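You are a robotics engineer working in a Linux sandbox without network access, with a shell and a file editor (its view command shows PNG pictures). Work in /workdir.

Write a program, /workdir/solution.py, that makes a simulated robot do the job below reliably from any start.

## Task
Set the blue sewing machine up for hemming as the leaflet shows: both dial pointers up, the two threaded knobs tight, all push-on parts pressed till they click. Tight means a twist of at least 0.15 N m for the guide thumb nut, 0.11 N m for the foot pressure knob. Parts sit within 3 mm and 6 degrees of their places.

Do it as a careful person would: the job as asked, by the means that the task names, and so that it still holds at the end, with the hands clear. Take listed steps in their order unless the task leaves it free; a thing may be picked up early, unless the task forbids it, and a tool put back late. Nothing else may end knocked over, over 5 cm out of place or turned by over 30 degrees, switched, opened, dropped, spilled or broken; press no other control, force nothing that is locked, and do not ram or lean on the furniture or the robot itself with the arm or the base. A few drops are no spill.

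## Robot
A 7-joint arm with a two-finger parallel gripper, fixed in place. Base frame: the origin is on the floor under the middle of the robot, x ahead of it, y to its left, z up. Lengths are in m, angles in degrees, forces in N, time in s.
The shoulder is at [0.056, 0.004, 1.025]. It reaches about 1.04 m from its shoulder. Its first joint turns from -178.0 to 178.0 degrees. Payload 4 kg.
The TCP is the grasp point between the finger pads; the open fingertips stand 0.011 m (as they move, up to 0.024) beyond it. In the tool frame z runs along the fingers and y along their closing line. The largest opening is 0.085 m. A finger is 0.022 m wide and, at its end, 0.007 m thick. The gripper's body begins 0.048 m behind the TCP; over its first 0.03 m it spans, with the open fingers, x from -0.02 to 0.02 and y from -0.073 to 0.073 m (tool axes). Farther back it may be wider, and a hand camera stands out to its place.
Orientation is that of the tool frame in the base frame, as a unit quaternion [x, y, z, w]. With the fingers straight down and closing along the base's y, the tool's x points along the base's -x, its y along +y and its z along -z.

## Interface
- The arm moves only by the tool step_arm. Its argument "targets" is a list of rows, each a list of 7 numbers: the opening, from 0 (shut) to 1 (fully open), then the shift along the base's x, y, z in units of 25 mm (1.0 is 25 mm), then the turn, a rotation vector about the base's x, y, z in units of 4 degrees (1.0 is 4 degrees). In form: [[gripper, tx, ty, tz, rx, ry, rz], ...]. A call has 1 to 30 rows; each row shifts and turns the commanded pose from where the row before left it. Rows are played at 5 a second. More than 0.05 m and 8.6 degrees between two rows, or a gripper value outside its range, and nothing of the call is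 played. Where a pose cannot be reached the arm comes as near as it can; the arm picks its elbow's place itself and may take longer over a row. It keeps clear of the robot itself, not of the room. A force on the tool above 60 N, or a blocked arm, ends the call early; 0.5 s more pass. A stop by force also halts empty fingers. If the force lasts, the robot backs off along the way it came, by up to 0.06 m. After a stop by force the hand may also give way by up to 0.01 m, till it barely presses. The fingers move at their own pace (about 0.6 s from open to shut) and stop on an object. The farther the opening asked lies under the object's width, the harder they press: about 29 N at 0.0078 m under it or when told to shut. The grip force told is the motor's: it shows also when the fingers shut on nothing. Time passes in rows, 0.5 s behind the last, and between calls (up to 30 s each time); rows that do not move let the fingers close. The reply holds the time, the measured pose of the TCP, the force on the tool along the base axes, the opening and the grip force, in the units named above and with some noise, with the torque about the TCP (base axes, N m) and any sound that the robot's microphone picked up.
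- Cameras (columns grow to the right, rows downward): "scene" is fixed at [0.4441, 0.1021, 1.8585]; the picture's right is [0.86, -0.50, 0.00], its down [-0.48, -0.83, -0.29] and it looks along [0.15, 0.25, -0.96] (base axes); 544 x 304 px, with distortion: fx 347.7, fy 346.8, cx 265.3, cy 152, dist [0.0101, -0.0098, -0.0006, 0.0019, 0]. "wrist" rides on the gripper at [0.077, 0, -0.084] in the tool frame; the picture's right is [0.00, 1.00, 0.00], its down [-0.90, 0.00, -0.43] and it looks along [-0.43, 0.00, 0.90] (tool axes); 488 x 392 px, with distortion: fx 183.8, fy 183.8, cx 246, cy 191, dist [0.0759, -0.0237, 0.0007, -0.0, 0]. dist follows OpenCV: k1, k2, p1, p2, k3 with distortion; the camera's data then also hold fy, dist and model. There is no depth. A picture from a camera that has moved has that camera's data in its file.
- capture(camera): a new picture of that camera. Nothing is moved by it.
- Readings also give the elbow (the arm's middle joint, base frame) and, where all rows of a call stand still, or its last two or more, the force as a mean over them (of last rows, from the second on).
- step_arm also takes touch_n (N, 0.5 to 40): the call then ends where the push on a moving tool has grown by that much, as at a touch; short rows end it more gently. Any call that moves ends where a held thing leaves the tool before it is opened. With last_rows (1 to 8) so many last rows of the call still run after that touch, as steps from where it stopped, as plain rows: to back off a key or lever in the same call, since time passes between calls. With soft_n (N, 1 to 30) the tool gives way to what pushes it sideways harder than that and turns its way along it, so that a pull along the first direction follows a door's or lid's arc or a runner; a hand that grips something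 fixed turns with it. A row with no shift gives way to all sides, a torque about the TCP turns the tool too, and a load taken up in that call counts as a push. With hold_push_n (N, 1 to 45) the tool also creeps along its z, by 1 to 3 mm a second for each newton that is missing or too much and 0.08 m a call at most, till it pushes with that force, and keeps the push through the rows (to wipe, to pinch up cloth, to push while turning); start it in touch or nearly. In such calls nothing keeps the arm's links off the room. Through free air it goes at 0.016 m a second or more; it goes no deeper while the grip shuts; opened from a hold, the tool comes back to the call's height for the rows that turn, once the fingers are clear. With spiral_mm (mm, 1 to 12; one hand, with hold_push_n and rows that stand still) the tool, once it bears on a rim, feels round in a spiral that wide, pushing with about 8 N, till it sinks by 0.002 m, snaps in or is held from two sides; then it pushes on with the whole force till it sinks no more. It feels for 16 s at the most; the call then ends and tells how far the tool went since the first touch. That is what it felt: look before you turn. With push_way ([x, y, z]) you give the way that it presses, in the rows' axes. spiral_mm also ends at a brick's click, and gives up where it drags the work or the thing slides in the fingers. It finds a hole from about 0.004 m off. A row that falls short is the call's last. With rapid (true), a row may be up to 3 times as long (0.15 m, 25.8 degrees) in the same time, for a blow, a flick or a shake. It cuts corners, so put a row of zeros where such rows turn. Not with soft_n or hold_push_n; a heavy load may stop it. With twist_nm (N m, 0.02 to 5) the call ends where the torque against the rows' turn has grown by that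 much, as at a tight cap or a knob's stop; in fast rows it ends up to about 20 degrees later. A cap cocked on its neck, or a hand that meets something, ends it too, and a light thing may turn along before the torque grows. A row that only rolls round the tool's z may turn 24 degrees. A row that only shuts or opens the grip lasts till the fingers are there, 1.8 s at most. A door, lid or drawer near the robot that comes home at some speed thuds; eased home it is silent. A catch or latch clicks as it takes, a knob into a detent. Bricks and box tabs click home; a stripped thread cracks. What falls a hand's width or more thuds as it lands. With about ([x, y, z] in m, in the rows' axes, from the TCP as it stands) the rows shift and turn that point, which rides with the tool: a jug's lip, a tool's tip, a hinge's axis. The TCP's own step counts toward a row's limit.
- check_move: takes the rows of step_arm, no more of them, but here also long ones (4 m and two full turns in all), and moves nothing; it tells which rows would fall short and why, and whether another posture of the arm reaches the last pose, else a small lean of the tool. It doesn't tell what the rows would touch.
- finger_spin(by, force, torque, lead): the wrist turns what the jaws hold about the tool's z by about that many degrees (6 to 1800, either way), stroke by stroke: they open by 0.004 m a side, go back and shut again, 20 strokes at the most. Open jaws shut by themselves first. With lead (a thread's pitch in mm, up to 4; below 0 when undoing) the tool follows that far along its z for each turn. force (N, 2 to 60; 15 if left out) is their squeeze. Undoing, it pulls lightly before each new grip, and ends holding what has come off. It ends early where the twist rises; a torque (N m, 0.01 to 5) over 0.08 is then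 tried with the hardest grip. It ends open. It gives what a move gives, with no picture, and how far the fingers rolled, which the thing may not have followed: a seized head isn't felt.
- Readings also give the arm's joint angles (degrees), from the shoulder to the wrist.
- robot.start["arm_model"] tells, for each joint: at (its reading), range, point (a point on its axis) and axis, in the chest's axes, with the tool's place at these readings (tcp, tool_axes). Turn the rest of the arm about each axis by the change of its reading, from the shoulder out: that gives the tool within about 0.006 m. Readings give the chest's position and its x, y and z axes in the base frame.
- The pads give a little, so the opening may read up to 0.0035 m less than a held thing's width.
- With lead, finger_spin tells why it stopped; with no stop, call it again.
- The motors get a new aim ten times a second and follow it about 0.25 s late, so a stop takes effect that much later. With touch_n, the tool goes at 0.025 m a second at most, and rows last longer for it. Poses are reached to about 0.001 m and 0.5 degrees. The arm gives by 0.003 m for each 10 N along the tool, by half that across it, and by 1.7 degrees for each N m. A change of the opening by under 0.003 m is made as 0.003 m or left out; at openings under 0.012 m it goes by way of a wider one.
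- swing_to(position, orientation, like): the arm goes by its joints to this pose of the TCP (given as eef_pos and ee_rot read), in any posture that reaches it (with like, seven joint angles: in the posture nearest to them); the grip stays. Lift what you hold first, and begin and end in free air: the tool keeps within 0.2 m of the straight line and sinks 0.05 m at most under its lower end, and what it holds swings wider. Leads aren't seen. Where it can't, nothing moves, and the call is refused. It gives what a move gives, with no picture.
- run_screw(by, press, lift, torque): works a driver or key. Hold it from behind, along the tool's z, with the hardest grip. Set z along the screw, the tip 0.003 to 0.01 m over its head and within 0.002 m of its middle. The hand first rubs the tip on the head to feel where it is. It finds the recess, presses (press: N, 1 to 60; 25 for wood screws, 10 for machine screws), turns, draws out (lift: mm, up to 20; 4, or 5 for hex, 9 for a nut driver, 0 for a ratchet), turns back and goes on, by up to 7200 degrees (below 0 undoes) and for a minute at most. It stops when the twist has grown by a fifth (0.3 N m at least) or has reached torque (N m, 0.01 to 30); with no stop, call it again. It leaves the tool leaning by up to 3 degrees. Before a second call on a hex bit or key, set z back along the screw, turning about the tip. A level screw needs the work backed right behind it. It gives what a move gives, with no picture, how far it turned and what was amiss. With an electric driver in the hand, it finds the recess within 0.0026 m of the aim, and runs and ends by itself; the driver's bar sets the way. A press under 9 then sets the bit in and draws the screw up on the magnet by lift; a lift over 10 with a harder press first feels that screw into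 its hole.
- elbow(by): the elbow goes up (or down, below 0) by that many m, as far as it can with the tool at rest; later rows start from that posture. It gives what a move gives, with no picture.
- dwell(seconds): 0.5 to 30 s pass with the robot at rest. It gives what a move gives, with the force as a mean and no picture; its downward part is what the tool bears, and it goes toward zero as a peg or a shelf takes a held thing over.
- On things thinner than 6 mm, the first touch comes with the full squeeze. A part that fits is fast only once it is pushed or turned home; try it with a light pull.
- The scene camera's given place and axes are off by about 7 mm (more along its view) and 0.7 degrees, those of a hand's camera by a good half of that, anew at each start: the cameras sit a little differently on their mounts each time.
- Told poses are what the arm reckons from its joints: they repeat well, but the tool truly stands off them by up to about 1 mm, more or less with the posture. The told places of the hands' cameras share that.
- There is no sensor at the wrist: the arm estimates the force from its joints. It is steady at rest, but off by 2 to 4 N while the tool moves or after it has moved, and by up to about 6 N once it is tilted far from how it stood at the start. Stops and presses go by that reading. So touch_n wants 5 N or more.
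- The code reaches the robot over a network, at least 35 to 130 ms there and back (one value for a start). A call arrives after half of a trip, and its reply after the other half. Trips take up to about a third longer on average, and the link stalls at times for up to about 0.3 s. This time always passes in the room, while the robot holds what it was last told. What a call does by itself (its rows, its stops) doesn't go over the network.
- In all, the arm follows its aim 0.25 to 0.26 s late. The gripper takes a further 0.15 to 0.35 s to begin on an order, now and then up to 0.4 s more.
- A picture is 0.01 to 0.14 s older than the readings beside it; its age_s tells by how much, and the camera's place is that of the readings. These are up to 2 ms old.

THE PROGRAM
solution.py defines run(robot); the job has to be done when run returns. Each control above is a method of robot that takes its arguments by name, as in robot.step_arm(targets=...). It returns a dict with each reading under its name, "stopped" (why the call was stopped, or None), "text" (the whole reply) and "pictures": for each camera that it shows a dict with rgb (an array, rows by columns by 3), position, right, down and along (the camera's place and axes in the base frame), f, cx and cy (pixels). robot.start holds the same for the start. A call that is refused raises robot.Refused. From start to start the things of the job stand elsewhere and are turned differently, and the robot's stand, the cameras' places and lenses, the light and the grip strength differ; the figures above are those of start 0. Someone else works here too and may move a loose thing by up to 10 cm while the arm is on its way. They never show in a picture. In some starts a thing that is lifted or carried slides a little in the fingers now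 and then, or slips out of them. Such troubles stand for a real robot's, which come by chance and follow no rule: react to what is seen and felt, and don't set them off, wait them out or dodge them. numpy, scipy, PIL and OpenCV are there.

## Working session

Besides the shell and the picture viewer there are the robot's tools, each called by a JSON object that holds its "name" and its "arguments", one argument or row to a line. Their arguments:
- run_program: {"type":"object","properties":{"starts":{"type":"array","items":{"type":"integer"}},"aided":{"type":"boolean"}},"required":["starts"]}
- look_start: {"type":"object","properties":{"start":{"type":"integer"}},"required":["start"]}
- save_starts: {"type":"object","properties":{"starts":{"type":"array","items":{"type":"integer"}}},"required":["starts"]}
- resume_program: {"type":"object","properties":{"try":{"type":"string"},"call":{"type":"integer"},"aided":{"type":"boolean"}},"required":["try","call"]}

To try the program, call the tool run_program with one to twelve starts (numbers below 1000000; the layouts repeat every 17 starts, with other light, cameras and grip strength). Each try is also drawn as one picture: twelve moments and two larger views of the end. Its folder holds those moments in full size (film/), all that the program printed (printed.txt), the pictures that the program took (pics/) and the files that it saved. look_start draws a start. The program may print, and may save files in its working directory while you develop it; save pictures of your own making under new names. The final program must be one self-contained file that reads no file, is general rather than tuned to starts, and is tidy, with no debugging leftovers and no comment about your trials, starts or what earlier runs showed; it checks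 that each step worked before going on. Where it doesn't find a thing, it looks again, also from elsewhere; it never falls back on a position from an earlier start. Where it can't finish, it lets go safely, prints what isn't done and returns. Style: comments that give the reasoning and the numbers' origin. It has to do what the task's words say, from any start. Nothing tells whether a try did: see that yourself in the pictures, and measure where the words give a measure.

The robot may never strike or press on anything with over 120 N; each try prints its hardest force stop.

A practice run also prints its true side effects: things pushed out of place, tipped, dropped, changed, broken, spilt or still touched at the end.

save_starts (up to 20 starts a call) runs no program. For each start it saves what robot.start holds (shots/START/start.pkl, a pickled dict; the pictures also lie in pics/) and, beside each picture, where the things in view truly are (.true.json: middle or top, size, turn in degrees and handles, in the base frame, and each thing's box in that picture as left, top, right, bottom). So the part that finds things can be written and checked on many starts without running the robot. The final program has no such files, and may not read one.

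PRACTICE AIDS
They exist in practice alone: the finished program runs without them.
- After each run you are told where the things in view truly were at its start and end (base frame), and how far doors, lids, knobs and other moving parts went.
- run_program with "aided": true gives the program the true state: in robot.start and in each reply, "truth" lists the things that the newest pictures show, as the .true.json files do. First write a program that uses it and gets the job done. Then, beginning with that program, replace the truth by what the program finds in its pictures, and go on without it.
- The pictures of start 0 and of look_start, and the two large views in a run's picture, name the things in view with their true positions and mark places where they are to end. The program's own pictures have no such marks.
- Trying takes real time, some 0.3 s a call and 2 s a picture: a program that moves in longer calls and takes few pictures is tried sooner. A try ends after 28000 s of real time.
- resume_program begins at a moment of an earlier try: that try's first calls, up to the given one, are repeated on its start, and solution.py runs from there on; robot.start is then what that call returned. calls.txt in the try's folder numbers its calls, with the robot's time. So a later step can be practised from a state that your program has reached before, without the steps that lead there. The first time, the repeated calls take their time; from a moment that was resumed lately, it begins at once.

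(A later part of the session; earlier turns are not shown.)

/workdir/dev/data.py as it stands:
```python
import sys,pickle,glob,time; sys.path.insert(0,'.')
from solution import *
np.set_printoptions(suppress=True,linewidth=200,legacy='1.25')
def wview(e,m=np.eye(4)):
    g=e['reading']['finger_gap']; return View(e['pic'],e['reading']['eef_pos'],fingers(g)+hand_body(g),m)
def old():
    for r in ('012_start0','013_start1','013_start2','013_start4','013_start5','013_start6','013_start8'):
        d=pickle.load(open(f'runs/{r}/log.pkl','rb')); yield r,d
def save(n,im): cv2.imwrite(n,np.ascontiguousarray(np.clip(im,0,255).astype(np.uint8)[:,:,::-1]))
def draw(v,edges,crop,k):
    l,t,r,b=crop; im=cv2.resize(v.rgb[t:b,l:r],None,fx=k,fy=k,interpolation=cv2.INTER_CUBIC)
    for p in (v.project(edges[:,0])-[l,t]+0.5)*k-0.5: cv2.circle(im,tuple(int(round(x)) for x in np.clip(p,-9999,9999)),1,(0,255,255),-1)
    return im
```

```bash
cd /workdir && cat src/h_lookout.py src/i_handler.py
```

```text
# -------------------------------------------------------------- looking round

# Places of the camera, in the machine's frame, from which the table is seen twice over.
SURVEY = ((-0.16, -0.2), (-0.38, -0.2), (-0.4, 0.0), (-0.3, 0.13), (-0.1, 0.12),
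          (0.08, 0.12), (0.27, 0.12), (0.24, -0.04), (0.26, -0.22), (0.05, -0.21))
REGION = (-0.54, 0.38), (-0.34, 0.27)  # where parts are sought, in the machine's frame
# A part that has fallen may roll farther, or stay on the machine.
FAR_LOOKS, TOP_LOOKS = ((-0.6, -0.15), (-0.6, 0.08), (-0.05, -0.14)), ((-0.12, -0.03), (0.06, -0.03))
WHOLE_TABLE = box((-0.75, 0.42), (-0.31, 0.35), (-0.01, 0))
MACHINE_DECKS = (box((-0.189, 0.113), (-0.123, 0.044), (0, BED)), box((-0.169, RIGHT), (FRONT, 0.037), (BED, TOP)))
# Looks at the machine with the hand turned tell the camera's errors from the machine's pose.
CROSS_LOOKS = (((0.05, -0.1), 180), ((-0.12, -0.12), -60), ((-0.15, -0.06), 0))


def slab(height):
    """The table, and whatever may stand on it up to this height."""
    return box((-1.5, 1.5), (-1.5, 1.5), (0, TABLE + height))


class Lookout(Motion):
    """Knows where the machine and the parts are, and keeps that up to date."""

    def __init__(self, robot):
        super().__init__(robot)
        self.machine = None
        self.mount = np.eye(4)  # how the wrist camera truly sits
        self.table = None  # the shades of the bare table
        self.places = {}  # the pose of each part that is neither lost nor in the hand
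        self.last_seen = {}  # where each lost part went missing
        self.fitted = []  # the parts that are on the machine

    def solids(self, but=None):
        """All that is in the way; the table comes first."""
        return ([slab(0.0)] + [solid.placed(self.machine) for solid in MACHINE + FITTINGS + FURNITURE]
                + [solid for part, pose in self.places.items() if part is not but for solid in part.at(pose)])

    def snap(self):
        self.call("dwell", seconds=0.5)  # lets the arm settle and gives a fresh reading
        picture = self.robot.capture(camera="wrist")["pictures"]["wrist"]
        return View(picture, self.reading["eef_pos"], fingers(self.gap) + hand_body(self.gap), self.mount)

    def look_from(self, spot, lowest=0.27, azimuth=90):
        """Look down from over a spot in the machine's frame, as low and as steeply as the
        arm can. Gives a list with the view, or an empty one if there is no way."""
        solids = self.solids() + [slab(0.1)]  # no part is taller than that
        choices = np.array([(height, azimuth + twist, lean) for height in lowest + 0.04 * np.arange(6)
                            for twist in range(-60, 61, 20) for lean in range(-45, 16, 10)])
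        height, twist, lean = choices.T
        tools = self.machine @ pointing_down(twist, lean)
        eyes = apply(self.machine, np.c_[np.tile(spot, (len(tools), 1)), height])
        tools[:, :3, 3] = eyes - tools[:, :3, :3] @ CAMERA[:3, 3]
        q, cost = self.rate(solids, tools[:, None])
        cost += 15 * height + ((lean + 12) / 20) ** 2 + ((twist - azimuth) / 45) ** 2
        points = cloud(fingers(OPEN) + hand_body(OPEN), 0.016)
        cost[distance_to(solids, apply(tools, points)).min(1) < 0.03] = np.inf
        for best in np.argsort(cost)[:3]:
            if np.isfinite(cost[best]) and self.travel(solids, tools[best], q[best]):
                self.grip(OPEN)
                return [self.snap()]
        return []

    def sightings(self):
        """Rough poses of the machine from the scene camera, the arm stepping aside in turn."""
        bearing = heading(self.tool[:3, 3] - self.arm.shoulder)
        for aside in (None, -60, 60, 0):
            if aside is not None:
                posture = high_posture(np.clip(bearing + aside, -100, 100), self.joints[6])
                self.travel([slab(0.28)], self.arm.forward(posture[None])[0][0], posture)
            view = View(self.robot.capture(camera="scene")["pictures"]["scene"])
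            score, pose = spot_machine(view, (0.3, 0), 0.7, range(0, 360, 4))
            if score > (0.6 if aside is None else 0.4):
                yield pose

    def find_machine(self):
        """Find the machine and confirm it from close by. Gives that view."""
        self.grip(OPEN)
        for self.machine in self.sightings():
            for view in self.look_from((-0.03, -0.08), lowest=0.39):
                yaw = heading(self.machine[:3, 0])
                score, pose = spot_machine(view, self.machine[:2, 3], 0.06, yaw + np.arange(-9, 9.1, 1.5))
                if score > 0.35:
                    pose, mount, share = calibrate([view], pose, np.eye(4), (12, 8, 4, 2))
                    if share > 0.5:
                        self.machine, self.mount = pose, mount
                        return view
        raise Trouble("the sewing machine was not found")

    def survey(self):
        """Look the whole table over, and calibrate the camera with all these views."""
        views = [self.find_machine()]
        for spot in SURVEY:
            views += self.look_from(spot)
        for spot, azimuth in CROSS_LOOKS:
            views += self.look_from(spot, azimuth=azimuth)
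        self.machine, self.mount, _ = calibrate(views, self.machine, self.mount, (6, 3, 1.5, 1.5))
        for view in views:
            view.mask_hand()
        self.table = table_shades(views, self.machine)
        finder = Finder(views, self.machine, *REGION, [solid.placed(self.machine) for solid in MACHINE], self.table)
        self.places = assign([sighting for part in (*PARTS, RACK) for foot in {part.rests, 0.0}
                              for sighting in finder.search(part, foot)])

    def lose(self, part, where):
        self.places.pop(part, None)
        self.last_seen[part] = where
        if part in self.fitted:
            self.fitted.remove(part)

    def take_as_fitted(self, part):
        self.places[part] = self.machine @ part.seat
        self.fitted.append(part)

    def screens(self, part, ground):
        """What may hide a part that lies at the height of `ground` from the camera."""
        solids = [solid.placed(self.machine) for solid in MACHINE] + [
            solid for other, pose in self.places.items() if other is not part for solid in other.at(pose)]
        return [solid for solid in solids if cloud([solid], 1.0)[:, 2].max() > ground + 0.003]

    def sight(self, part, views, table):
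        """The best sighting of a part, however it lies: on this piece of the table, on the machine,
        on the rack or on the top cover."""
        decks = [solid.placed(self.machine) for solid in (table, *MACHINE_DECKS)] + [
            solid for other in (RACK, COVER) if other in self.places for solid in other.at(self.places[other])]
        seat = self.machine @ part.seat
        sightings = [judge(part, seat, views, self.screens(part, seat[2, 3] + part.height), self.table)]
        for deck in decks:
            frame, reach = deck.frame @ shift(deck.half[2] * Z), deck.half[:2] + part.radius + 0.01
            finder = Finder(views, frame, *np.c_[-reach, reach], self.screens(part, frame[2, 3]), self.table)
            # The post and the spool pin stand only in the rack's holes.
            foot = self.machine[2, 3] + part.rests - frame[2, 3] if part in (POST, SPOOL_PIN) else 0.0
            for stance in STANCES[part] if foot > -0.02 else STANCES[part][1:]:
                sightings += [sighting for sighting in finder.search(stance, foot * (stance is part), 12)
                              if deck.distance(sighting.pose[:3, 3]) < 0.004 + abs(foot)]
        # Where two stances look alike, the upright one is the likelier.
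        return max(sightings, key=lambda sighting: sighting.score * (1 if sighting.part is part else 0.85))

    def search(self, part):
        """Seek a lost part from three sides round where it went missing, and then everywhere."""
        x, y, z = apply(inverse(self.machine), self.last_seen.get(part, self.machine[:3, 3]))
        lowest = 0.38 if z > TOP and MACHINE_DECKS[1].distance(np.array([x, y, TOP])) < 0.03 else 0.27
        views = [view for offset in ((0, -0.06), (-0.07, 0.05), (0.07, 0.05))
                 for view in self.look_from(np.clip(np.add((x, y), offset), (-0.6, -0.24), (0.3, 0.13)), lowest)]
        best = self.sight(part, views, box((x - 0.15, x + 0.15), (y - 0.15, y + 0.15), (-0.01, 0)))
        if best.score < 1.5 * CONVINCING:
            views += [view for spot in SURVEY + FAR_LOOKS for view in self.look_from(spot)]
            views += [view for spot in TOP_LOOKS for view in self.look_from(spot, 0.38)]
            best = self.sight(part, views, WHOLE_TABLE)
        if best.score < CONVINCING:
            raise Trouble("it was not found")
        self.places[part] = best.pose @ best.part.inner
        if np.linalg.norm((inverse(self.machine @ part.seat) @ self.places[part])[:3, 3] * [1, 1, 0.2]) < 0.004:
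            self.take_as_fitted(part)

    def spot_again(self, part, view):
        """The pose of a loose part as this view shows it, or None if it is not where it was.
        Where the view cannot tell, the known pose stands."""
        stance, frame = stance_of(part, self.places[part])
        screens = [solid for solid in self.screens(part, frame[2, 3] + 0.012)]
        if (angle_between(view.eye - frame[:3, 3], Z) > 55
                or view.sees(apply(frame, stance.look.face), screens).mean() < 0.4):
            return self.places[part]
        best = judge(stance, frame, [view], screens, self.table)
        if best.score < 2 * CONVINCING:
            span = (-stance.radius - 0.02, stance.radius + 0.02)
            others = [sighting for sighting in Finder([view], frame, span, span, screens, self.table).search(stance, 0.0)
                      if np.linalg.norm(sighting.pose[:3, 3] - frame[:3, 3]) < 0.012
                      and sighting.score > best.score + 0.1]
            best = others[0] if others else best
        if best.score < 0.6 * CONVINCING:
            return None
        return (best.pose if stance.keyed else flat_pose(*best.pose[:3, 3], heading(frame[:3, 0]))) @ stance.inner


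# ---------------------------------------------------------- handling the parts

# Fingertip corners in two of the top cover's holes can draw it over the table.
IN_HOLES = Hold(0.061, 0.009, (-90, 90), -0.01, 0, on_corner=True)


def measure_in_hand(part, grasp, view):
    """The tool's pose in the frame of a held part, from a picture of it. The pads leave it free
    to slide and to tip between them, and a knurled dial turns a little as they close."""
    pose = view.tool @ inverse(grasp)
    closing, middle = grasp[:3, 1], apply(grasp, [0, 0, 0.012])
    across = np.cross(closing, unit(apply(inverse(pose), view.eye) - middle))
    across *= -np.sign(across[2])
    turning = [np.r_[0.0005 * closing, 0, 0, 0]] + [np.r_[0, 0, 0, 0.06 * Z]] * (part in (LENGTH_DIAL, STITCH_DIAL))
    tipping = 0.04 * np.r_[np.cross(middle, closing), closing]

    def fit(guess, way, more=()):
        moves = np.array([np.r_[0.002 * way, 0, 0, 0], *turning, *more])
        return align([view], part.outline, guess, moves, part.at(guess), (2.5, 1.5, 1.5))

    def seen_shift(found):
        return (inverse(pose) @ found)[:3, 3] @ across

    # One camera sees only the shift across its line of sight; of two like fits the nearer wins.
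    best, share = max((fit(pose @ shift(offset * across), across) for offset in np.arange(-2, 3.1) * 0.002),
                      key=lambda fit: fit[1] - 25 * abs(seen_shift(fit[0])))
    way = across
    if seen_shift(best) > 0.0013 and across[2] < -0.4:
        # More than the error of the grip: it has slid down, the way that it hung.
        way = Z / across[2]
        best, share = fit(best @ shift((seen_shift(best) - 0.0004) * (way - across)), way)
    tipped, tipped_share = fit(best, way, [tipping])
    if tipped_share > share + 0.12 and angle_between(tipped[:3, 2], best[:3, 2]) > 4:
        best, share = tipped, tipped_share
    return inverse(best) @ view.tool if share > 0.3 else grasp


class Handler(Lookout):
    """Picks parts up, and moves them to where they can be gripped as their seats need it."""

    def __init__(self, robot):
        super().__init__(robot)
        self.held = None  # the part in the fingers
        self.carry = None  # how it is held, and where it can go
        self.origin = None  # its pose before it was taken
        self.way_out = np.zeros(3)  # the shift that takes the hand out of a narrow place
        self.setbacks = 0  # with the present part
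        self.chance = np.random.default_rng(0)

    def call(self, control, **arguments):
        """Any reply may show that the held part is gone."""
        stopped = super().call(control, **arguments)
        if self.held and ("left the tool" in self.reading["text"] or not self.holding()):
            self.lose(self.held, self.tool[:3, 3])
            self.held, self.load = None, []
            self.grip(self.carry.width + RELEASE_PLAY)
            raise Trouble("it slipped out of the fingers")
        return stopped

    def holding(self):
        """The pads give a little, so the gap may read up to 3.5 mm under the part's width."""
        return -min(0.004, 0.7 * self.carry.width) < self.gap - self.carry.width < 0.003

    def varied(self, options):
        """The cheapest options first; after setbacks, dearer ones get their turn as well."""
        return sorted(options, key=lambda option: option.cost + self.setbacks * self.chance.random())

    def go_before(self, options):
        """Travel to the beginning of the first of these approaches that the arm can get to."""
        for approach in options[:5]:
            if not self.held:
                self.grip(min(approach.gap, self.opening))
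            if self.travel(self.solids(), shift(approach.way) @ approach.tool, approach.posture):
                if not self.held:
                    self.grip(approach.gap)
                return approach
        raise Trouble("there is no free way for the arm")

    def come_in(self, target, way, touch=8, early=0.012, beyond=0.0):
        """Go to a tool pose against `way`, the last of it by touch. Gives how much is left."""
        axis, self.way_out = unit(way), way
        self.reach(shift(early * axis) @ target)
        self.straight(shift(-beyond * axis) @ target, 0.004, touch_n=touch)
        return (self.tool[:3, 3] - target[:3, 3]) @ axis

    def back_out(self):
        way, self.way_out = self.way_out, np.zeros(3)
        if way.any():
            self.straight(shift(way) @ self.tool)

    def bear(self, axis, force, rows=5, **options):
        """Press against an axis with this force."""
        return self.rest(rows, hold_push_n=force, push_way=(-axis).tolist(), **options)

    def confirm(self, part):
        """Look at a part from over it. If it still lies as planned, gives the small change
        from its planned to its exact pose."""
        planned, pose = self.places[part], self.spot_again(part, self.snap())
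        if pose is None:
            self.lose(part, planned[:3, 3])
            raise Trouble("it was not where it had been seen")
        self.places[part] = pose
        if np.abs(apply(pose, cloud(part.shape)) - apply(planned, cloud(part.shape))).max() > 0.005:
            raise Trouble("it has shifted")
        return pose @ inverse(planned)

    def pick(self, part, options):
        """Take a part by the best of these carries that the arm can get to."""
        options = self.varied(options)
        approach = self.go_before([carry.pick for carry in options])
        carry = next(carry for carry in options if carry.pick is approach)
        tool = self.confirm(part) @ approach.tool
        if self.come_in(tool, approach.way) > 0.003:
            self.lose(part, tool[:3, 3])
            raise Trouble("the fingers met something above it")
        self.grip(0.0)
        # The pads centre the part between them; along them it stays where the hand came to rest.
        off = (inverse(tool) @ self.tool)[:3, 3] * [1, 0, 1]
        self.held, self.carry = part, replace(carry, grasp=carry.grasp @ shift(off))
        self.load = part.at(inverse(self.carry.grasp))
        self.origin = self.places.pop(part)
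        self.back_out()
        self.carry.places = [replace(place, tool=place.tool @ shift(off)) for place in carry.places]

    def bring(self, places):
        """Take the held part to the beginning of one of these approaches, and measure how it sits
        in the fingers. Gives the pose at which it will end, and the way out from there."""
        approach, grasp = self.go_before(places), self.carry.grasp
        measured = measure_in_hand(self.held, grasp, self.snap())
        self.carry.places = [replace(place, tool=place.tool @ inverse(grasp) @ measured) for place in places]
        self.carry.grasp, self.load = measured, self.held.at(inverse(measured))
        return approach.tool @ inverse(grasp), approach.way

    def let_go(self, pose):
        """Open the fingers on the held part, which stays at this pose, and draw back."""
        self.places[self.held] = pose
        self.held, self.load = None, []
        self.grip(self.carry.width + RELEASE_PLAY)
        self.back_out()

    def put_down(self, places):
        target, way = self.bring(places)
        left = self.come_in(target @ self.carry.grasp, way, 6, beyond=0.001)
        if left > 0.005 and self.held in (POST, SPOOL_PIN):
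            self.bear(Z, 8, 10, spiral_mm=4)  # its peg has missed the hole in the rack
        elif left > 0.008:
            raise Trouble("something lies where it was to be put down")
        self.let_go(target)

    def put_back(self):
        self.put_down([replace(self.carry.pick, tool=self.origin @ self.carry.grasp)])

    def move(self, part, options):
        self.pick(part, options)
        self.put_down(self.carry.places)

    def seatings(self, part, choice=None):
        """The approaches by which a part can be brought to its seat."""
        end = self.machine @ part.seat @ shift(part.drop * Z)
        return approaches(self, self.solids(but=part), end, part.entry + STANDOFF - part.drop,
                          RELEASE_PLAY, choice or styles(part.holds[:1], part.leans))

    def fittings(self, part, pose, seatings):
        """The carries that take a part from this pose straight to its seat."""
        picks = approaches(self, self.solids(but=part), pose, HOVER, PICK_PLAY, seatings)
        return carries(picks, seatings, part.look.turns)

    def any_picks(self, part):
        """Ways to take a part just to move it: the usual ones first, then a much finer choice."""
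        solids, pose = self.solids(but=part), self.places[part]
        picks = approaches(self, solids, pose, HOVER, PICK_PLAY, styles(part.holds, LEANS))
        fine = [replace(hold, sides=tuple(range(-180, 180, 6)), play=0.007)
                for hold in part.holds[-1:] if hold.sides == ALL_ROUND]
        for roll in (0.0, 12.0, -12.0):
            if not picks:
                picks = approaches(self, solids, pose, 0.03, PICK_PLAY - 0.002,
                                   styles(fine, range(-66, 43, 6)), roll)
        return cheapest(picks, 6)

    def free_spots(self, part):
        """Places on the table for a part, the most open and the best within reach first."""
        spots = level_grid(self.machine, (-0.42, 0.27), (-0.235, 0.1), 0.025).reshape(-1, 3)
        room = distance_to(self.solids(but=part)[1:], spots + 0.005 * Z) - part.radius
        stretch = np.linalg.norm((spots - self.arm.shoulder)[:, :2], axis=1)
        order = np.argsort(((stretch - 0.52) / 0.15) ** 2 - np.minimum(room, 0.07) / 0.02)
        chosen = []
        for spot in spots[order][room[order] > 0.02]:
            if all(np.linalg.norm(spot - other) > 0.06 for other in chosen):
                chosen.append(spot)
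        return chosen[:10]

    def moves_aside(self, part, picks, seatings=None):
        """The carries to a free spot; with `seatings`, to one from which the part can be fitted."""
        solids, best = self.solids(but=part), (np.inf, [])
        for spot in self.free_spots(part):
            for yaw in range(0, part.look.turns or 1, 30):
                target = flat_pose(*spot, yaw)
                onward = [0.0] if seatings is None else [c.cost for c in self.fittings(part, target, seatings)]
                if onward:
                    places = approaches(self, solids, target, 0.04, RELEASE_PLAY, picks)
                    found = carries(picks, places, part.look.turns)
                    if found and found[0].places[0].cost + onward[0] < best[0]:
                        best = found[0].places[0].cost + onward[0], found
            if best[0] < 6:
                break
        return best[1]

    def cover_drags(self, seatings):
        """Ways to draw the top cover to where it can be gripped, the shortest first."""
        solids, pose = self.solids(but=COVER), self.places[COVER]
        choice = [Style(IN_HOLES.width, IN_HOLES.sides, IN_HOLES.grasps(lean, 0.002 * np.sign(lean)))
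                  for lean in (-24, 24, -18, -35, 35)]
        starts = approaches(self, solids, pose, 0.04, 0.0, choice)
        for length in (0.015, 0.025, 0.035, 0.05, 0.07):
            for angle in (90, -90, 60, -60, 120, -120):
                way = length * (pose @ turn(Z, float(angle)))[:3, 0]
                swept = np.array([apply(shift(share * way) @ pose, cloud(COVER.shape)) for share in (0.5, 1)])
                if distance_to(solids[1:], swept).min() > 0.006:
                    ends = approaches(self, solids, shift(way) @ pose, 0.04, 0.0, starts)
                    # The fingers have to lean the way they pull, or they would ride up out of the holes.
                    found = [carry for carry in carries(starts, ends, 360) if carry.pick.tool[:3, 2] @ way < 0]
                    end = shift(way - 0.003 * unit(way)) @ pose
                    if found and any(carry.cost < 5 for carry in self.fittings(COVER, end, seatings)):
                        yield found[0].pick, way

    def drag_cover(self, approach, way):
        self.go_before([approach])
        tool = self.confirm(COVER) @ approach.tool
        if self.come_in(tool, approach.way, 5) > 0.002:
            raise Trouble("the fingers missed its holes")
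        self.straight(shift(way) @ self.tool, 0.005, touch_n=15)
        self.places[COVER] = shift((self.tool - tool)[:3, 3] * [1, 1, 0]) @ self.places[COVER]
        self.back_out()

    def make_way(self, part, seatings):
        """Get a part into a place where it can be taken for fitting: move it, or else its neighbour."""
        if part not in (POST, SPOOL_PIN):  # these two do not stand without their rack
            found = self.moves_aside(part, self.any_picks(part), cheapest(seatings, 4))
            if found:
                return self.move(part, found)
        for drag in self.cover_drags(seatings) if part is COVER else ():
            return self.drag_cover(*drag)
        points = apply(self.places[part], cloud(part.shape))
        gaps = {other: distance_to(other.at(pose), points).min() for other, pose in self.places.items()
                if other not in (part, RACK, POST, SPOOL_PIN, *self.fitted)}
        for other in sorted((other for other in gaps if gaps[other] < 0.08), key=gaps.get):
            found = self.moves_aside(other, self.any_picks(other))
            if found:
                return self.move(other, found)
        raise Trouble("the hand cannot get at it")

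    def fetch(self, part):
        """Take a part so that it can be fitted."""
        for _ in range(4):
            seatings = self.seatings(part)
            if not seatings:
                raise Trouble("the hand cannot get to its seat")
            found = self.fittings(part, self.places[part], seatings)
            if found:
                return self.pick(part, found)
            self.make_way(part, seatings)
        raise Trouble("the hand cannot get at it")
```

```bash
cd /workdir && cat src/j_job.py; cat dev/s1.py; cat dev/dry.py; ls dev runs 2>/dev/null | head -150
```

```text
# ------------------------------------------------------------------ the job

PITCH = 0.001  # of both threads, which are six turns long
STROKE_STEP = 7.5  # degrees a row
OVER_TOP = 0.002  # touches are planned to end this high, as the well's parts lie under its rim


class Job(Handler):
    """Fits the parts one after the other."""

    def __init__(self, robot):
        super().__init__(robot)
        self.done = []

    @property
    def clicked(self):
        return "snap" in self.heard

    def wiggle(self, axis, angle, force):
        """Turn the held part about its axis while leaning on it, which frees it where it binds."""
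        middle = (self.tool @ inverse(self.carry.grasp))[:3, 3]
        self.play(np.tile(np.r_[0, 0, 0, axis * angle / 3], (3, 1)), hold_push_n=force,
                  push_way=(-axis).tolist(), about=(middle - self.tool[:3, 3]).tolist())

    def insert(self, part):
        """Slide the held part onto its pin or into its socket, and let go of it."""
        target, way = self.bring(self.varied(self.carry.places))
        end, axis, entry = target @ self.carry.grasp, unit(way), part.entry - part.drop

        def left():
            return (self.tool[:3, 3] - end[:3, 3]) @ axis

        self.heard = ""
        if self.come_in(end, way, 7, entry + 0.006, 0.004) > max(entry - 0.003, 0.002):
            self.bear(axis, 25 if part.clicks else 8, 10, spiral_mm=4)
            if left() > max(entry - 0.002, 0.002) and not self.clicked:
                raise Trouble("it does not go in")
        if part.clicks:
            # Push fits need up to 24 N, and the force reading is up to 4 N off.
            for force in (12, 20, 27, 32):
                if not self.clicked:
                    self.bear(axis, force)
        else:
            for angle in (1, -2, 3, -4, 2) if part.keyed else ():
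                if left() > 0.0015:
                    self.wiggle(axis, angle, 7)
            if left() > 0.0015:
                self.bear(axis, 9)
        if abs(self.force @ axis) > 5:
            self.bear(axis, 1, 4)  # a bent arm would spring forward as the fingers open
        self.fitted.append(part)
        self.let_go(target @ shift(-part.drop * Z))

    def touches(self, part):
        """The approaches that set the shut fingertips on top of a part that is on the machine."""
        tips = Hold(0.0, part.height + OVER_TOP, on_corner=True)
        off = {NUT: -0.007, CASE: 0.0135}.get(part, 0.0)  # beside the stud, and on the case's rim
        choice = [Style(0.0, tips.sides, tips.grasps(lean, off * np.sign(lean)), (lean / 40) ** 2)
                  for lean in LEANS if lean or not off]
        options = listed(approaches(self, self.solids(but=part), self.places[part], 0.03, 0.0, choice))
        return sorted(options, key=lambda approach: approach.cost + self.miss(approach.tool) / 0.02)

    def press(self, options, forces=()):
        """Touch a part by one of these approaches, and press with these forces until it clicks.
        Gives the approach, and how much higher the part stands than it should."""
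        approach = self.go_before(options)
        axis = unit(approach.way)
        self.come_in(approach.tool, approach.way, 7, 0.015, OVER_TOP + 0.003)
        for force in forces:
            if not self.clicked:
                self.bear(axis, force)
        height = (self.tool - approach.tool)[:3, 3] @ axis + OVER_TOP
        self.back_out()
        return approach, height

    def stroke_plan(self, part):
        """The longest turn that the hand can give a knob: the tool's poses along it, clockwise and
        with the knob right down, and the approach to the first of them."""
        seat, solids = self.machine @ part.seat, self.solids(but=part)
        hold = replace(part.holds[0], sides=tuple(np.arange(180, -180, -STROKE_STEP)), play=0)
        options = approaches(self, solids, seat, 0.03, 0.008, styles([hold], (0, -12, 12, -24, 24, 30, -36)))
        for rows in range(12, 3, -1):
            runs = [[sides.get((first + k) % len(hold.sides)) for k in range(rows + 1)]
                    for sides in options.values() for first in sides]
            runs = [run for run in runs if all(run)]
            if runs:
                strokes = np.array([[approach.tool for approach in run] for run in runs])
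                postures, costs = self.rate(solids, strokes[:, ::2])
                costs += [max(approach.cost for approach in run) for run in runs]
                best = (costs + self.setbacks * self.chance.random(len(costs))).argmin()
                if costs[best] < 8 or (np.isfinite(costs[best]) and rows <= 6):
                    return strokes[best], replace(runs[best][0], posture=postures[best])
        raise Trouble("the hand has no room to turn it")

    def wind(self, stroke, approach, height, turns):
        """Turn a knob that stands `height` over its seat, stroke by stroke, following it down."""
        sweep = STROKE_STEP * (len(stroke) - 1) / 360
        self.go_before([approach])
        self.come_in(shift(height * Z) @ stroke[0], approach.way)
        for _ in range(int(np.ceil(turns / sweep))):
            begin = self.tool
            self.grip(0.0)
            heights = np.maximum(height - np.linspace(0, PITCH * sweep, len(stroke)), 0)
            if self.follow((shift(heights[:, None] * Z) @ stroke)[1:], begin):
                raise Trouble("the hand was stopped as it turned")
            self.after_stroke()
            height = heights[-1]
            self.grip(approach.gap)
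            self.follow(shift(height * Z) @ stroke[np.r_[len(stroke) - 3:0:-2, 0, 0]], rapid=True)
        self.back_out()

    def after_stroke(self):
        pass

    def screw(self, part):
        """Run a knob down its thread and tighten it. The arm's torque reading is too rough to stop
        by, so the pads serve as a clutch: they slip on the knob at 0.17 N m or more. It is tight
        once the fingertips feel that a whole turn of the hand took it less than half a pitch down."""
        stroke, approach = self.stroke_plan(part)
        self.heard = ""
        self.wind(stroke, approach, part.drop, part.drop / PITCH)
        touch, height = self.press(self.touches(part))
        for _ in range(4):
            self.wind(stroke, approach, height, max(height / PITCH, 1))
            before, height = height, self.press([touch])[1]
            self.report(part, before, height)
            if before - height < PITCH / 2 and height < 0.002:
                return
        raise Trouble("it does not run down its thread")

    def report(self, *values):
        pass

    def seen_on_seat(self, part, view):
        """Whether a view shows a part at its place, and by how much it is seen too high there."""
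        pose = self.places[part]
        towards = apply(inverse(pose), view.eye)
        ways = unit(np.cross(Z, towards)), Z if angle_between(towards, Z) > 30 else unit(towards * [1, 1, 0])
        screens = [solid.placed(self.machine) for solid in MACHINE] + part.at(pose)
        moves = np.c_[0.002 * np.array(ways), np.zeros((2, 3))]
        found, share = align([view], part.outline, pose, moves, screens, (4, 2.5, 1.5))
        return share > 0.38, (inverse(pose) @ found)[2, 3]

    def check_seat(self, part):
        """Make sure that a part which does not click is in its place."""
        if part in (CASE, BOBBIN):  # they were let go early, and may have stuck on their way down
            if self.press(self.touches(part))[1] > 0.0025:
                self.lose(part, self.places[part][:3, 3])
                raise Trouble("it stands too high")
        if not self.seen_on_seat(part, self.snap())[0]:
            self.lose(part, self.places[part][:3, 3])
            raise Trouble("it is not seen in its place")

    def fit(self, part):
        if not self.held and part not in self.places:
            self.search(part)
        if part not in self.fitted:
            if not self.held:
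                self.fetch(part)
            self.insert(part)
        if part.clicks and not self.clicked:
            self.check_seat(part)
            self.press(self.varied(self.touches(part)), (20, 32))
            if not self.clicked:
                raise Trouble("no click was heard")
        if part.twist:
            self.screw(part)
        if not part.clicks:
            self.check_seat(part)

    def get_clear(self):
        """After a setback: leave the narrow place, and put back what is still in the fingers."""
        if not self.held and self.opening == 0 and self.gap > 0.002:
            self.grip(self.gap + RELEASE_PLAY)
        self.back_out()
        if self.held:
            self.put_back()

    def see_through(self, part):
        """Fit a part, with a few more tries after setbacks. False if it could not be done."""
        for self.setbacks in range(7):
            try:
                self.get_clear()
                self.fit(part)
                return True
            except Trouble as trouble:
                print(f"{part.name}: {trouble}")
        return False

    def run(self):
        self.survey()
        for part in PARTS:
            if not self.see_through(part):
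                return
            self.done.append(part)
        posture = high_posture(self.joints[0], self.joints[6])
        self.travel(self.solids(), self.arm.forward(posture[None])[0][0], posture)


def run(robot):
    Job(robot).run()
# s1.py k n : search on the artificial drops (part k of n)
from lg import *
T=[]
for f in sorted(glob.glob('runs/033_start*/log.pkl'))[int(sys.argv[1])::int(sys.argv[2])]:
    d=pickle.load(open(f,'rb')); n=f.split('start')[1][:-8]; M=d['machine']; Mi=inverse(M)
    V={i:wview(e,d['mount']) for i,e in enumerate(d['log']) if 'fallen' in e['tag']}
    for p in PARTS:
        idx=[i for i in V if tr(d['log'][i],p.name) and i>=min([j for j,e in enumerate(d['log']) if e['held']==p.name or (e['part']==p.name and 'pick' in e['tag'])]+[999])]
        if not idx: continue
        t=tr(d['log'][idx[-1]],p.name); c=np.array(t['centre'])
        if c[2]<.7 or (t['tilt']<5 and c[2]<.78): continue
        idx=[i for i in idx if np.linalg.norm(np.array(tr(d['log'][i],p.name)['centre'])-c)<.002 and V[i].sees(c[None]+.005*Z,[s.placed(M) for s in MACHINE])[0] and angle_between(V[i].eye-c,Z)<42]
        idx=sorted(idx,key=lambda i:np.linalg.norm(V[i].eye-c))[:3]
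        if len(idx)<2: continue
        L_=Lookout.__new__(Lookout); L_.machine=M; L_.table=d['table']; L_.fitted=[]; e=d['log'][idx[0]]
        L_.places={byname[k]:P for k,P in e['places'].items() if k!=p.name and k in byname and (k=='rack' or (tr(e,k) and tr(e,k)['tilt']<5 and np.linalg.norm(tr(e,k)['centre'][:2]-P[:2,3])<.004))}
        x,y,_=apply(Mi,c); t0=time.time(); b=L_.sight(p,[V[i] for i in idx],box((x-.15,x+.15),(y-.15,y+.15),(-.01,0)))
        P=b.pose@b.part.inner; cl=cloud(p.shape); err=(apply(P,(cl.max(0)+cl.min(0))/2)-c)*1e3
        print(n,p.name[-9:],f"t{t['tilt']} z{(c[2]-.74)*1e3:.0f} v{len(idx)} -> t{angle_between(P[:3,2],Z):.0f} s{b.score:.2f}",err.round().astype(int) ,'' if np.abs(err).max()<5 else 'BAD',f"{time.time()-t0:.0f}s",flush=True)
# kinematic dry run of the whole job (no contact, no vision)
from p3 import *
import solution as S
class Fake:
    class Refused(Exception): pass
    def __init__(s,n):
        s.start=pickle.load(open(f'shots/{n%17}/start.pkl','rb')); s.arm=Kinematics(s.start); s.q=np.array(s.start['joint angles'],float); s.g=OPEN; s.t=0; s.job=None; s.n=0; s.worst=(1,)
        s.T=s.arm.forward(s.q[None])[0][0]
    def rep(s):
        s.n+=1; return {'eef_pos':s.T[:3,3].tolist(),'ee_rot':Rotation.from_matrix(s.T[:3,:3]).as_quat(),'joint angles':s.q.tolist(),'finger_gap':s.g,'wrist_force':[0,0,0],'text':'heard: snap','stopped':None,'time_s':s.t}
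    def dwell(s,seconds): s.t+=seconds+0.3; return s.rep()
    def swing_to(s,position,orientation,like):
        s.t+=1+np.abs(np.array(like)-s.q).max()/30; s.q=np.array(like); s.T=s.arm.forward(s.q[None])[0][0]; return s.rep()
    def step_arm(s,targets,about=None,**k):
        for r in targets:
            r=np.array(r); assert np.linalg.norm(r[1:4])*0.025<=0.05*(3 if k.get('rapid') else 1) and np.linalg.norm(r[4:])*4<=8.6*(3 if k.get('rapid') else 1),r
            s.T[:3,3]+=r[1:4]*0.025; s.T[:3,:3]=Rotation.from_rotvec(r[4:]*4,degrees=True).as_matrix()@s.T[:3,:3]; s.t+=0.2
            s.q=s.arm.refine(s.q[None],s.T[None],3)[0]
        s.g=targets[-1][0]*OPEN
        if s.g==0 and s.job.w: s.g=s.job.w
        s.t+=0.7; return s.rep()
S.measure_in_hand=lambda p,g,v:g
class J(Job):
    w=0
    def survey(s): pass
    def snap(s): return None
    def spot_again(s,p,v): return s.places[p]
    def seen_on_seat(s,p,v): return True,0
    def pick(s,p,o):
        s.w=o[0].width; super().pick(p,o)
    def confirm(s,p): s.w=s.opening-PICK_PLAY; return np.eye(4)
    def press(s,*a): s.w=0; return super().press(*a)[0],0
    def put_down(s,pl):
        print('  aside',s.held.name,(apply(inverse(s.machine),pl[0].tool[:3,3])[:2]*1e3).round(),round(s.carry.pick.cost,1),round(pl[0].cost,1),end=';'); super().put_down(pl)
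    def drag_cover(s,a,w):
        super().drag_cover(a,w); print('  drag',(w@s.machine[:3,:3]*1e3).round(),end=';')
    def stroke_plan(s,p):
        r=super().stroke_plan(p); print(f'  stroke {len(r[0])-1}/{angle_between(r[0][0][:3,2],-Z):.0f}/{r[1].cost:.1f}',end=';'); return r
    def see_through(s,p):
        try: s.fit(p); return True
        except Trouble as t: print(p.name,t); raise SystemError
if __name__=='__main__':
  for n in map(int,sys.argv[1:]):
    d,L=world(n); f=Fake(n); j=J(f); f.job=j; j.machine=L.machine; j.places=L.places; t=time.time(); print(n,end='')
    try: j.run()
    except SystemError: pass
    print(' =>',len(j.fitted),round(f.t),f.n,'cpu',round(time.time()-t),flush=True)
dev:
ba.py
base.py
build.sh
c1.py
c2.py
c3.py
cal.pkl
cm.py
coarse.py
col.py
d1.py
d2.py
data.py
di.py
drops.py
dry.py
dry2.py
e1.py
e2.py
edge.py
ev.py
f1.py
f1r.py
f2.py
f3.py
f3r.py
found17.pkl
found18.pkl
found19.pkl
found20.pkl
found21.pkl
found22.pkl
found23.pkl
found24.pkl
found25.pkl
found26.pkl
found27.pkl
found28.pkl
found29.pkl
found30.pkl
found31.pkl
found32.pkl
found33.pkl
h1.py
h2.py
h3.py
h4.py
i1.py
kin.py
lg.py
m2.py
m3.py
m4.py
m5.py
m6.py
m7.py
m8.py
m9.py
meas.py
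mount0.npy
p1.py
p2.py
p3.py
p4.py
pa.py
poses.npy
s1.py
sc.py
sheet.py
survey0.py
survey1.py
t1.py
t10.py
t2.py
t3.py
t4.py
t5.py
t6.py
t7.py
t8.py
t9.py
tail.py
tb.py
tw.py
vis.py
x0.py
z1.py

runs:
002_start1
003_start0
004_start0
005_start0
006_start0
007_start0
008_start0
009_start0
010_start0
011_start0
012_start0
013_start1
013_start2
013_start4
013_start5
013_start6
013_start8
014_start0
015_start0
016_start0
017_start0
018_start0
019_start0
020_start0
021_start0
022_start0
023_start0
024_start0
025_start0
026_start0
027_start0
028_start17
028_start18
028_start19
028_start20
028_start21
028_start22
028_start23
028_start24
028_start25
028_start26
028_start27
028_start28
029_start29
029_start30
029_start31
029_start32
029_start33
030_start5
031_start17
031_start22
031_start26
031_start27
031_start30
032_start18
032_start19
032_start20
032_start21
032_start23
032_start24
```

```bash
cd /workdir && cat dev/lg.py; cat dev/drops.py; cat dev/i1.py; cat dev/c3.py; cat dev/ev.py; ls runs | tail -20; ls runs/032_start18; cat runs/032_start18/printed.txt | head -60
```

```text
# lg.py run start part [stack-regex] : calls of one part, in the machine frame
from data import *
import re
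byname={p.name:p for p in PARTS+(RACK,)}
def L(run,n): return pickle.load(open(glob.glob(f'runs/{run}_start{n}/log.pkl')[0],'rb'))
def tr(e,name):
    return next((t for t in e['truth'] or [] if t['name']==name),None)
def short(t):
    t=re.sub(r'; the commanded pose.*','',t); return t.replace('the force on the tool changed by as much as was asked','touch').replace('stopped in row','stop')[:110]
if __name__=='__main__':
    d=L(*sys.argv[1:3]); Mi=inverse(d['machine']); name=[k for k in byname if sys.argv[3] in k][0]; rx=sys.argv[4] if len(sys.argv)>4 else ''
    t0,t1=map(float,sys.argv[5:7]) if len(sys.argv)>5 else (0,1e9)
    ev=[(c['t'],0,c) for c in d['calls'] if c['part']==name]+[(e['reading']['time_s'],1,dict(e,i=i)) for i,e in enumerate(d['log']) if e['part']==name]
    for t,k,c in sorted(ev,key=lambda x:x[:2]):
        if not re.search(rx,c['tag'] if k else c['stack']) or not t0<=t<=t1: continue
        if k:
            T=tr(c,name); print(f"   pic{c['i']}",T and ((apply(Mi,T['centre'])*1e3).round(1),round(wrap(T['yaw']-heading(d['machine'][:3,0]))),T['tilt']))
        elif c['c']!='dwell':
            o=' '.join(f'{k[:5]}={v}' for k,v in c['opt'].items() if k not in('push_way','about'))
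            print(f"{t:.0f} {c['stack'].split('/')[-1][:6]} {c['c'][:2]}{c['n']} {o}",(apply(Mi,c['tool'][:3,3])*1e3).round(1),'F',(np.array(c['F'])@Mi[:3,:3].T).round(0).astype(int),f"Tz{c['T'][2]:.2f} g{c['gap']*1e3:.1f}",short(c['text']))

class Drops(Dev):
    def run(s):
        s.survey(); rng=np.random.default_rng(int(abs(s.machine[0,3])*1e5)); order=list(rng.permutation([p for p in PARTS if p is not COVER]))
        for p in order:
            s.part=p
            try:
                s.get_clear()
                if p not in s.places: continue
                solids=s.solids(but=p); picks=approaches(s,solids,s.places[p],HOVER,PICK_PLAY,styles(p.holds[:1],(36,24,-36,-48)))
                if not picks: picks=s.any_picks(p)
                cs=by_cost(Carry(st.width,st.grasps[k],a,[a]) for st in picks for k,a in picks[st].items())
                if not cs: continue
                s.pick(p,cs); g=s.carry.grasp; mode=rng.choice(['table','table','table','bed','top']); want=rng.choice([90,140,140]) if mode=='table' else rng.choice([0,0,60,90])
                if p in(POST,SPOOL_PIN,SPOOL): want=min(want,60)
                spots={'table':[x+rng.uniform(.04,.1)*Z for x in s.free_spots(p)[:4]],'bed':[apply(s.machine,[rng.uniform(-.02,.09),rng.uniform(-.11,-.08),rng.uniform(.09,.13)])],'top':[apply(s.machine,[rng.uniform(-.13,.09),rng.uniform(-.02,.01),rng.uniform(.25,.28)])]}[mode]
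                opts=[]
                for tilt in range(want,-1,-10):
                    for spot in spots:
                        for sg in (1,-1): opts+=listed(approaches(s,s.solids(),shift(spot),0.02,0.01,[spun(turn(g[:3,1],sg*float(tilt))@g,s.carry.width)]))
                        if opts: break
                    if opts: break
                a=s.go_before(by_cost(opts)); at=s.tool[:3,3]; s.held=None; s.load=[]; s.grip(s.carry.width+0.015); s.rest(8)
                s.note('DROP',p.name,mode,tilt,(apply(inverse(s.machine),at)*1e3).round())
                s.stack.append('fallen'); spot=apply(inverse(s.machine),at)[:2]
                for k,off in enumerate(((0,-.06),(-.07,.05),(.07,.05))):
                    s.look_from(np.clip(spot+off,(-.42,-.24),(.28,.13)),lowest=0.27 if mode!='top' else 0.39)
                    t=next((t for t in s.log[-1]['truth'] or [] if t['name']==p.name),None)
                    if t and t['centre'][2]>0.7:
                        s.places[p]=shift(np.array(t['centre'])-p.height/2*Z); c=apply(inverse(s.machine),t['centre'])[:2]
                        if np.linalg.norm(c-spot)>0.08: spot=c
                s.stack.pop()
            except Trouble as t: s.note('TROUBLE',p.name,t)
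def run(robot):
    d=Drops(robot)
    try: d.run()
    except Exception as e: print(d.part and d.part.name,traceback.format_exc()[-500:])
    finally: pickle.dump(dict(log=d.log,calls=d.calls,lines=d.lines,machine=d.machine,mount=d.mount,table=d.table,start={k:v for k,v in robot.start.items() if k!='pictures'}),open('log.pkl','wb'))
# i1.py run : summary of each insertion
from lg import *
for f in sorted(glob.glob(f'runs/{sys.argv[1]}_start*/log.pkl')):
    d=pickle.load(open(f,'rb')); n=f.split('start')[1][:-8]; C=d['calls']; out=[]
    for p in PARTS:
        s=''
        for k,c in enumerate(C):
            if c['part']!=p.name or not re.search('insert|press',c['stack']) or 'travel' in c['stack']: continue
            o=c['opt']
            if 'spiral_mm' in o:
                ax=-np.array(o['push_way']); m=c['tool'][:3,3]-C[k-1]['tool'][:3,3]; s+=f"S{np.linalg.norm(m-ax*(m@ax))*1e3:.1f}"
            elif 'about' in o: s+='w'
            elif o.get('hold_push_n',0)>8: s+=f".{o['hold_push_n']}"
            if 'snap' in c['text']: s+='!'
        if s: out.append(p.name.split()[-1][:5]+':'+s)
    print(n,'grip',round(np.median([c['ff'] for c in C if c['ff']>15]),1),' '.join(out))
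from lg import *
for f in sorted(glob.glob(f'runs/{sys.argv[1]}_start*/log.pkl')):
    d=pickle.load(open(f,'rb')); n=f.split('start')[1][:-8]; Mi=inverse(d['machine']); out=[]; last=None
    for i,e in enumerate(d['log']):
        T=tr(e,sys.argv[2])
        if T:
            c=(apply(Mi,T['centre'])*1e3).round(1)
            if abs(c[2]-float(sys.argv[3]))<60 and (last is None or np.abs(c-last).max()>0.7):
                out.append(f"{i}:{e['part'].split()[-1] if e['part'] else ''}{c.tolist()}y{wrap(T['yaw']-heading(d['machine'][:3,0])):.1f}t{T['tilt']}"); last=c
    print(n,' '.join(out))
# ev.py run : drops and in-hand slides of every try
from lg import *
for f in sorted(glob.glob(f'runs/{sys.argv[1]}_start*/log.pkl')):
    d=pickle.load(open(f,'rb')); Mi=inverse(d['machine']); n=f.split('start')[1][:-8]; C=d['calls']
    for i,c in enumerate(C):
        if 'left the tool' in c['text'] or 'thud' in c['text'] or 'crack' in c['text']:
            e=next((e for e in d['log'] if e['reading']['time_s']>c['t'] and tr(e,c['part'])),None); T=e and tr(e,c['part'])
            print(n,f"{c['t']:.0f}",c['part'],c['stack'][2:],c['c'][:2],c['n'],(apply(Mi,c['tool'][:3,3])*1e3).round(),short(c['text'])[:50],'->',T and ((apply(Mi,T['centre'])*1e3).round().tolist(),T['tilt']))
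    for i,e in enumerate(d['log']):
        T=e['held'] and tr(e,e['held'])
        if T and len(sys.argv)>2:
            p=byname[e['held']]; v=wview(e); P=v.tool@inverse(e['grasp']); c=cloud(p.shape); mid=(c.max(0)+c.min(0))/2
            err=(np.array(T['centre'])-apply(P,mid))@v.tool[:3,:3]*1e3; tilt=T['tilt']-angle_between(P[:3,2],Z)
            if np.abs(err).max()>float(sys.argv[2]) or abs(tilt)>2: print('   ',n,i,p.name,'slide',err.round(1),'tilt',round(tilt))
031_start27
031_start30
032_start18
032_start19
032_start20
032_start21
032_start23
032_start24
032_start25
032_start28
032_start29
032_start31
032_start32
032_start33
033_start17
033_start18
033_start20
033_start22
033_start23
033_start26
calls.txt
film
film.png
log.pkl
pics
printed.txt
solution.py
wound bobbin: it slipped out of the fingers
guide thumb nut: it is not seen in its place
SKIP guide thumb nut
```

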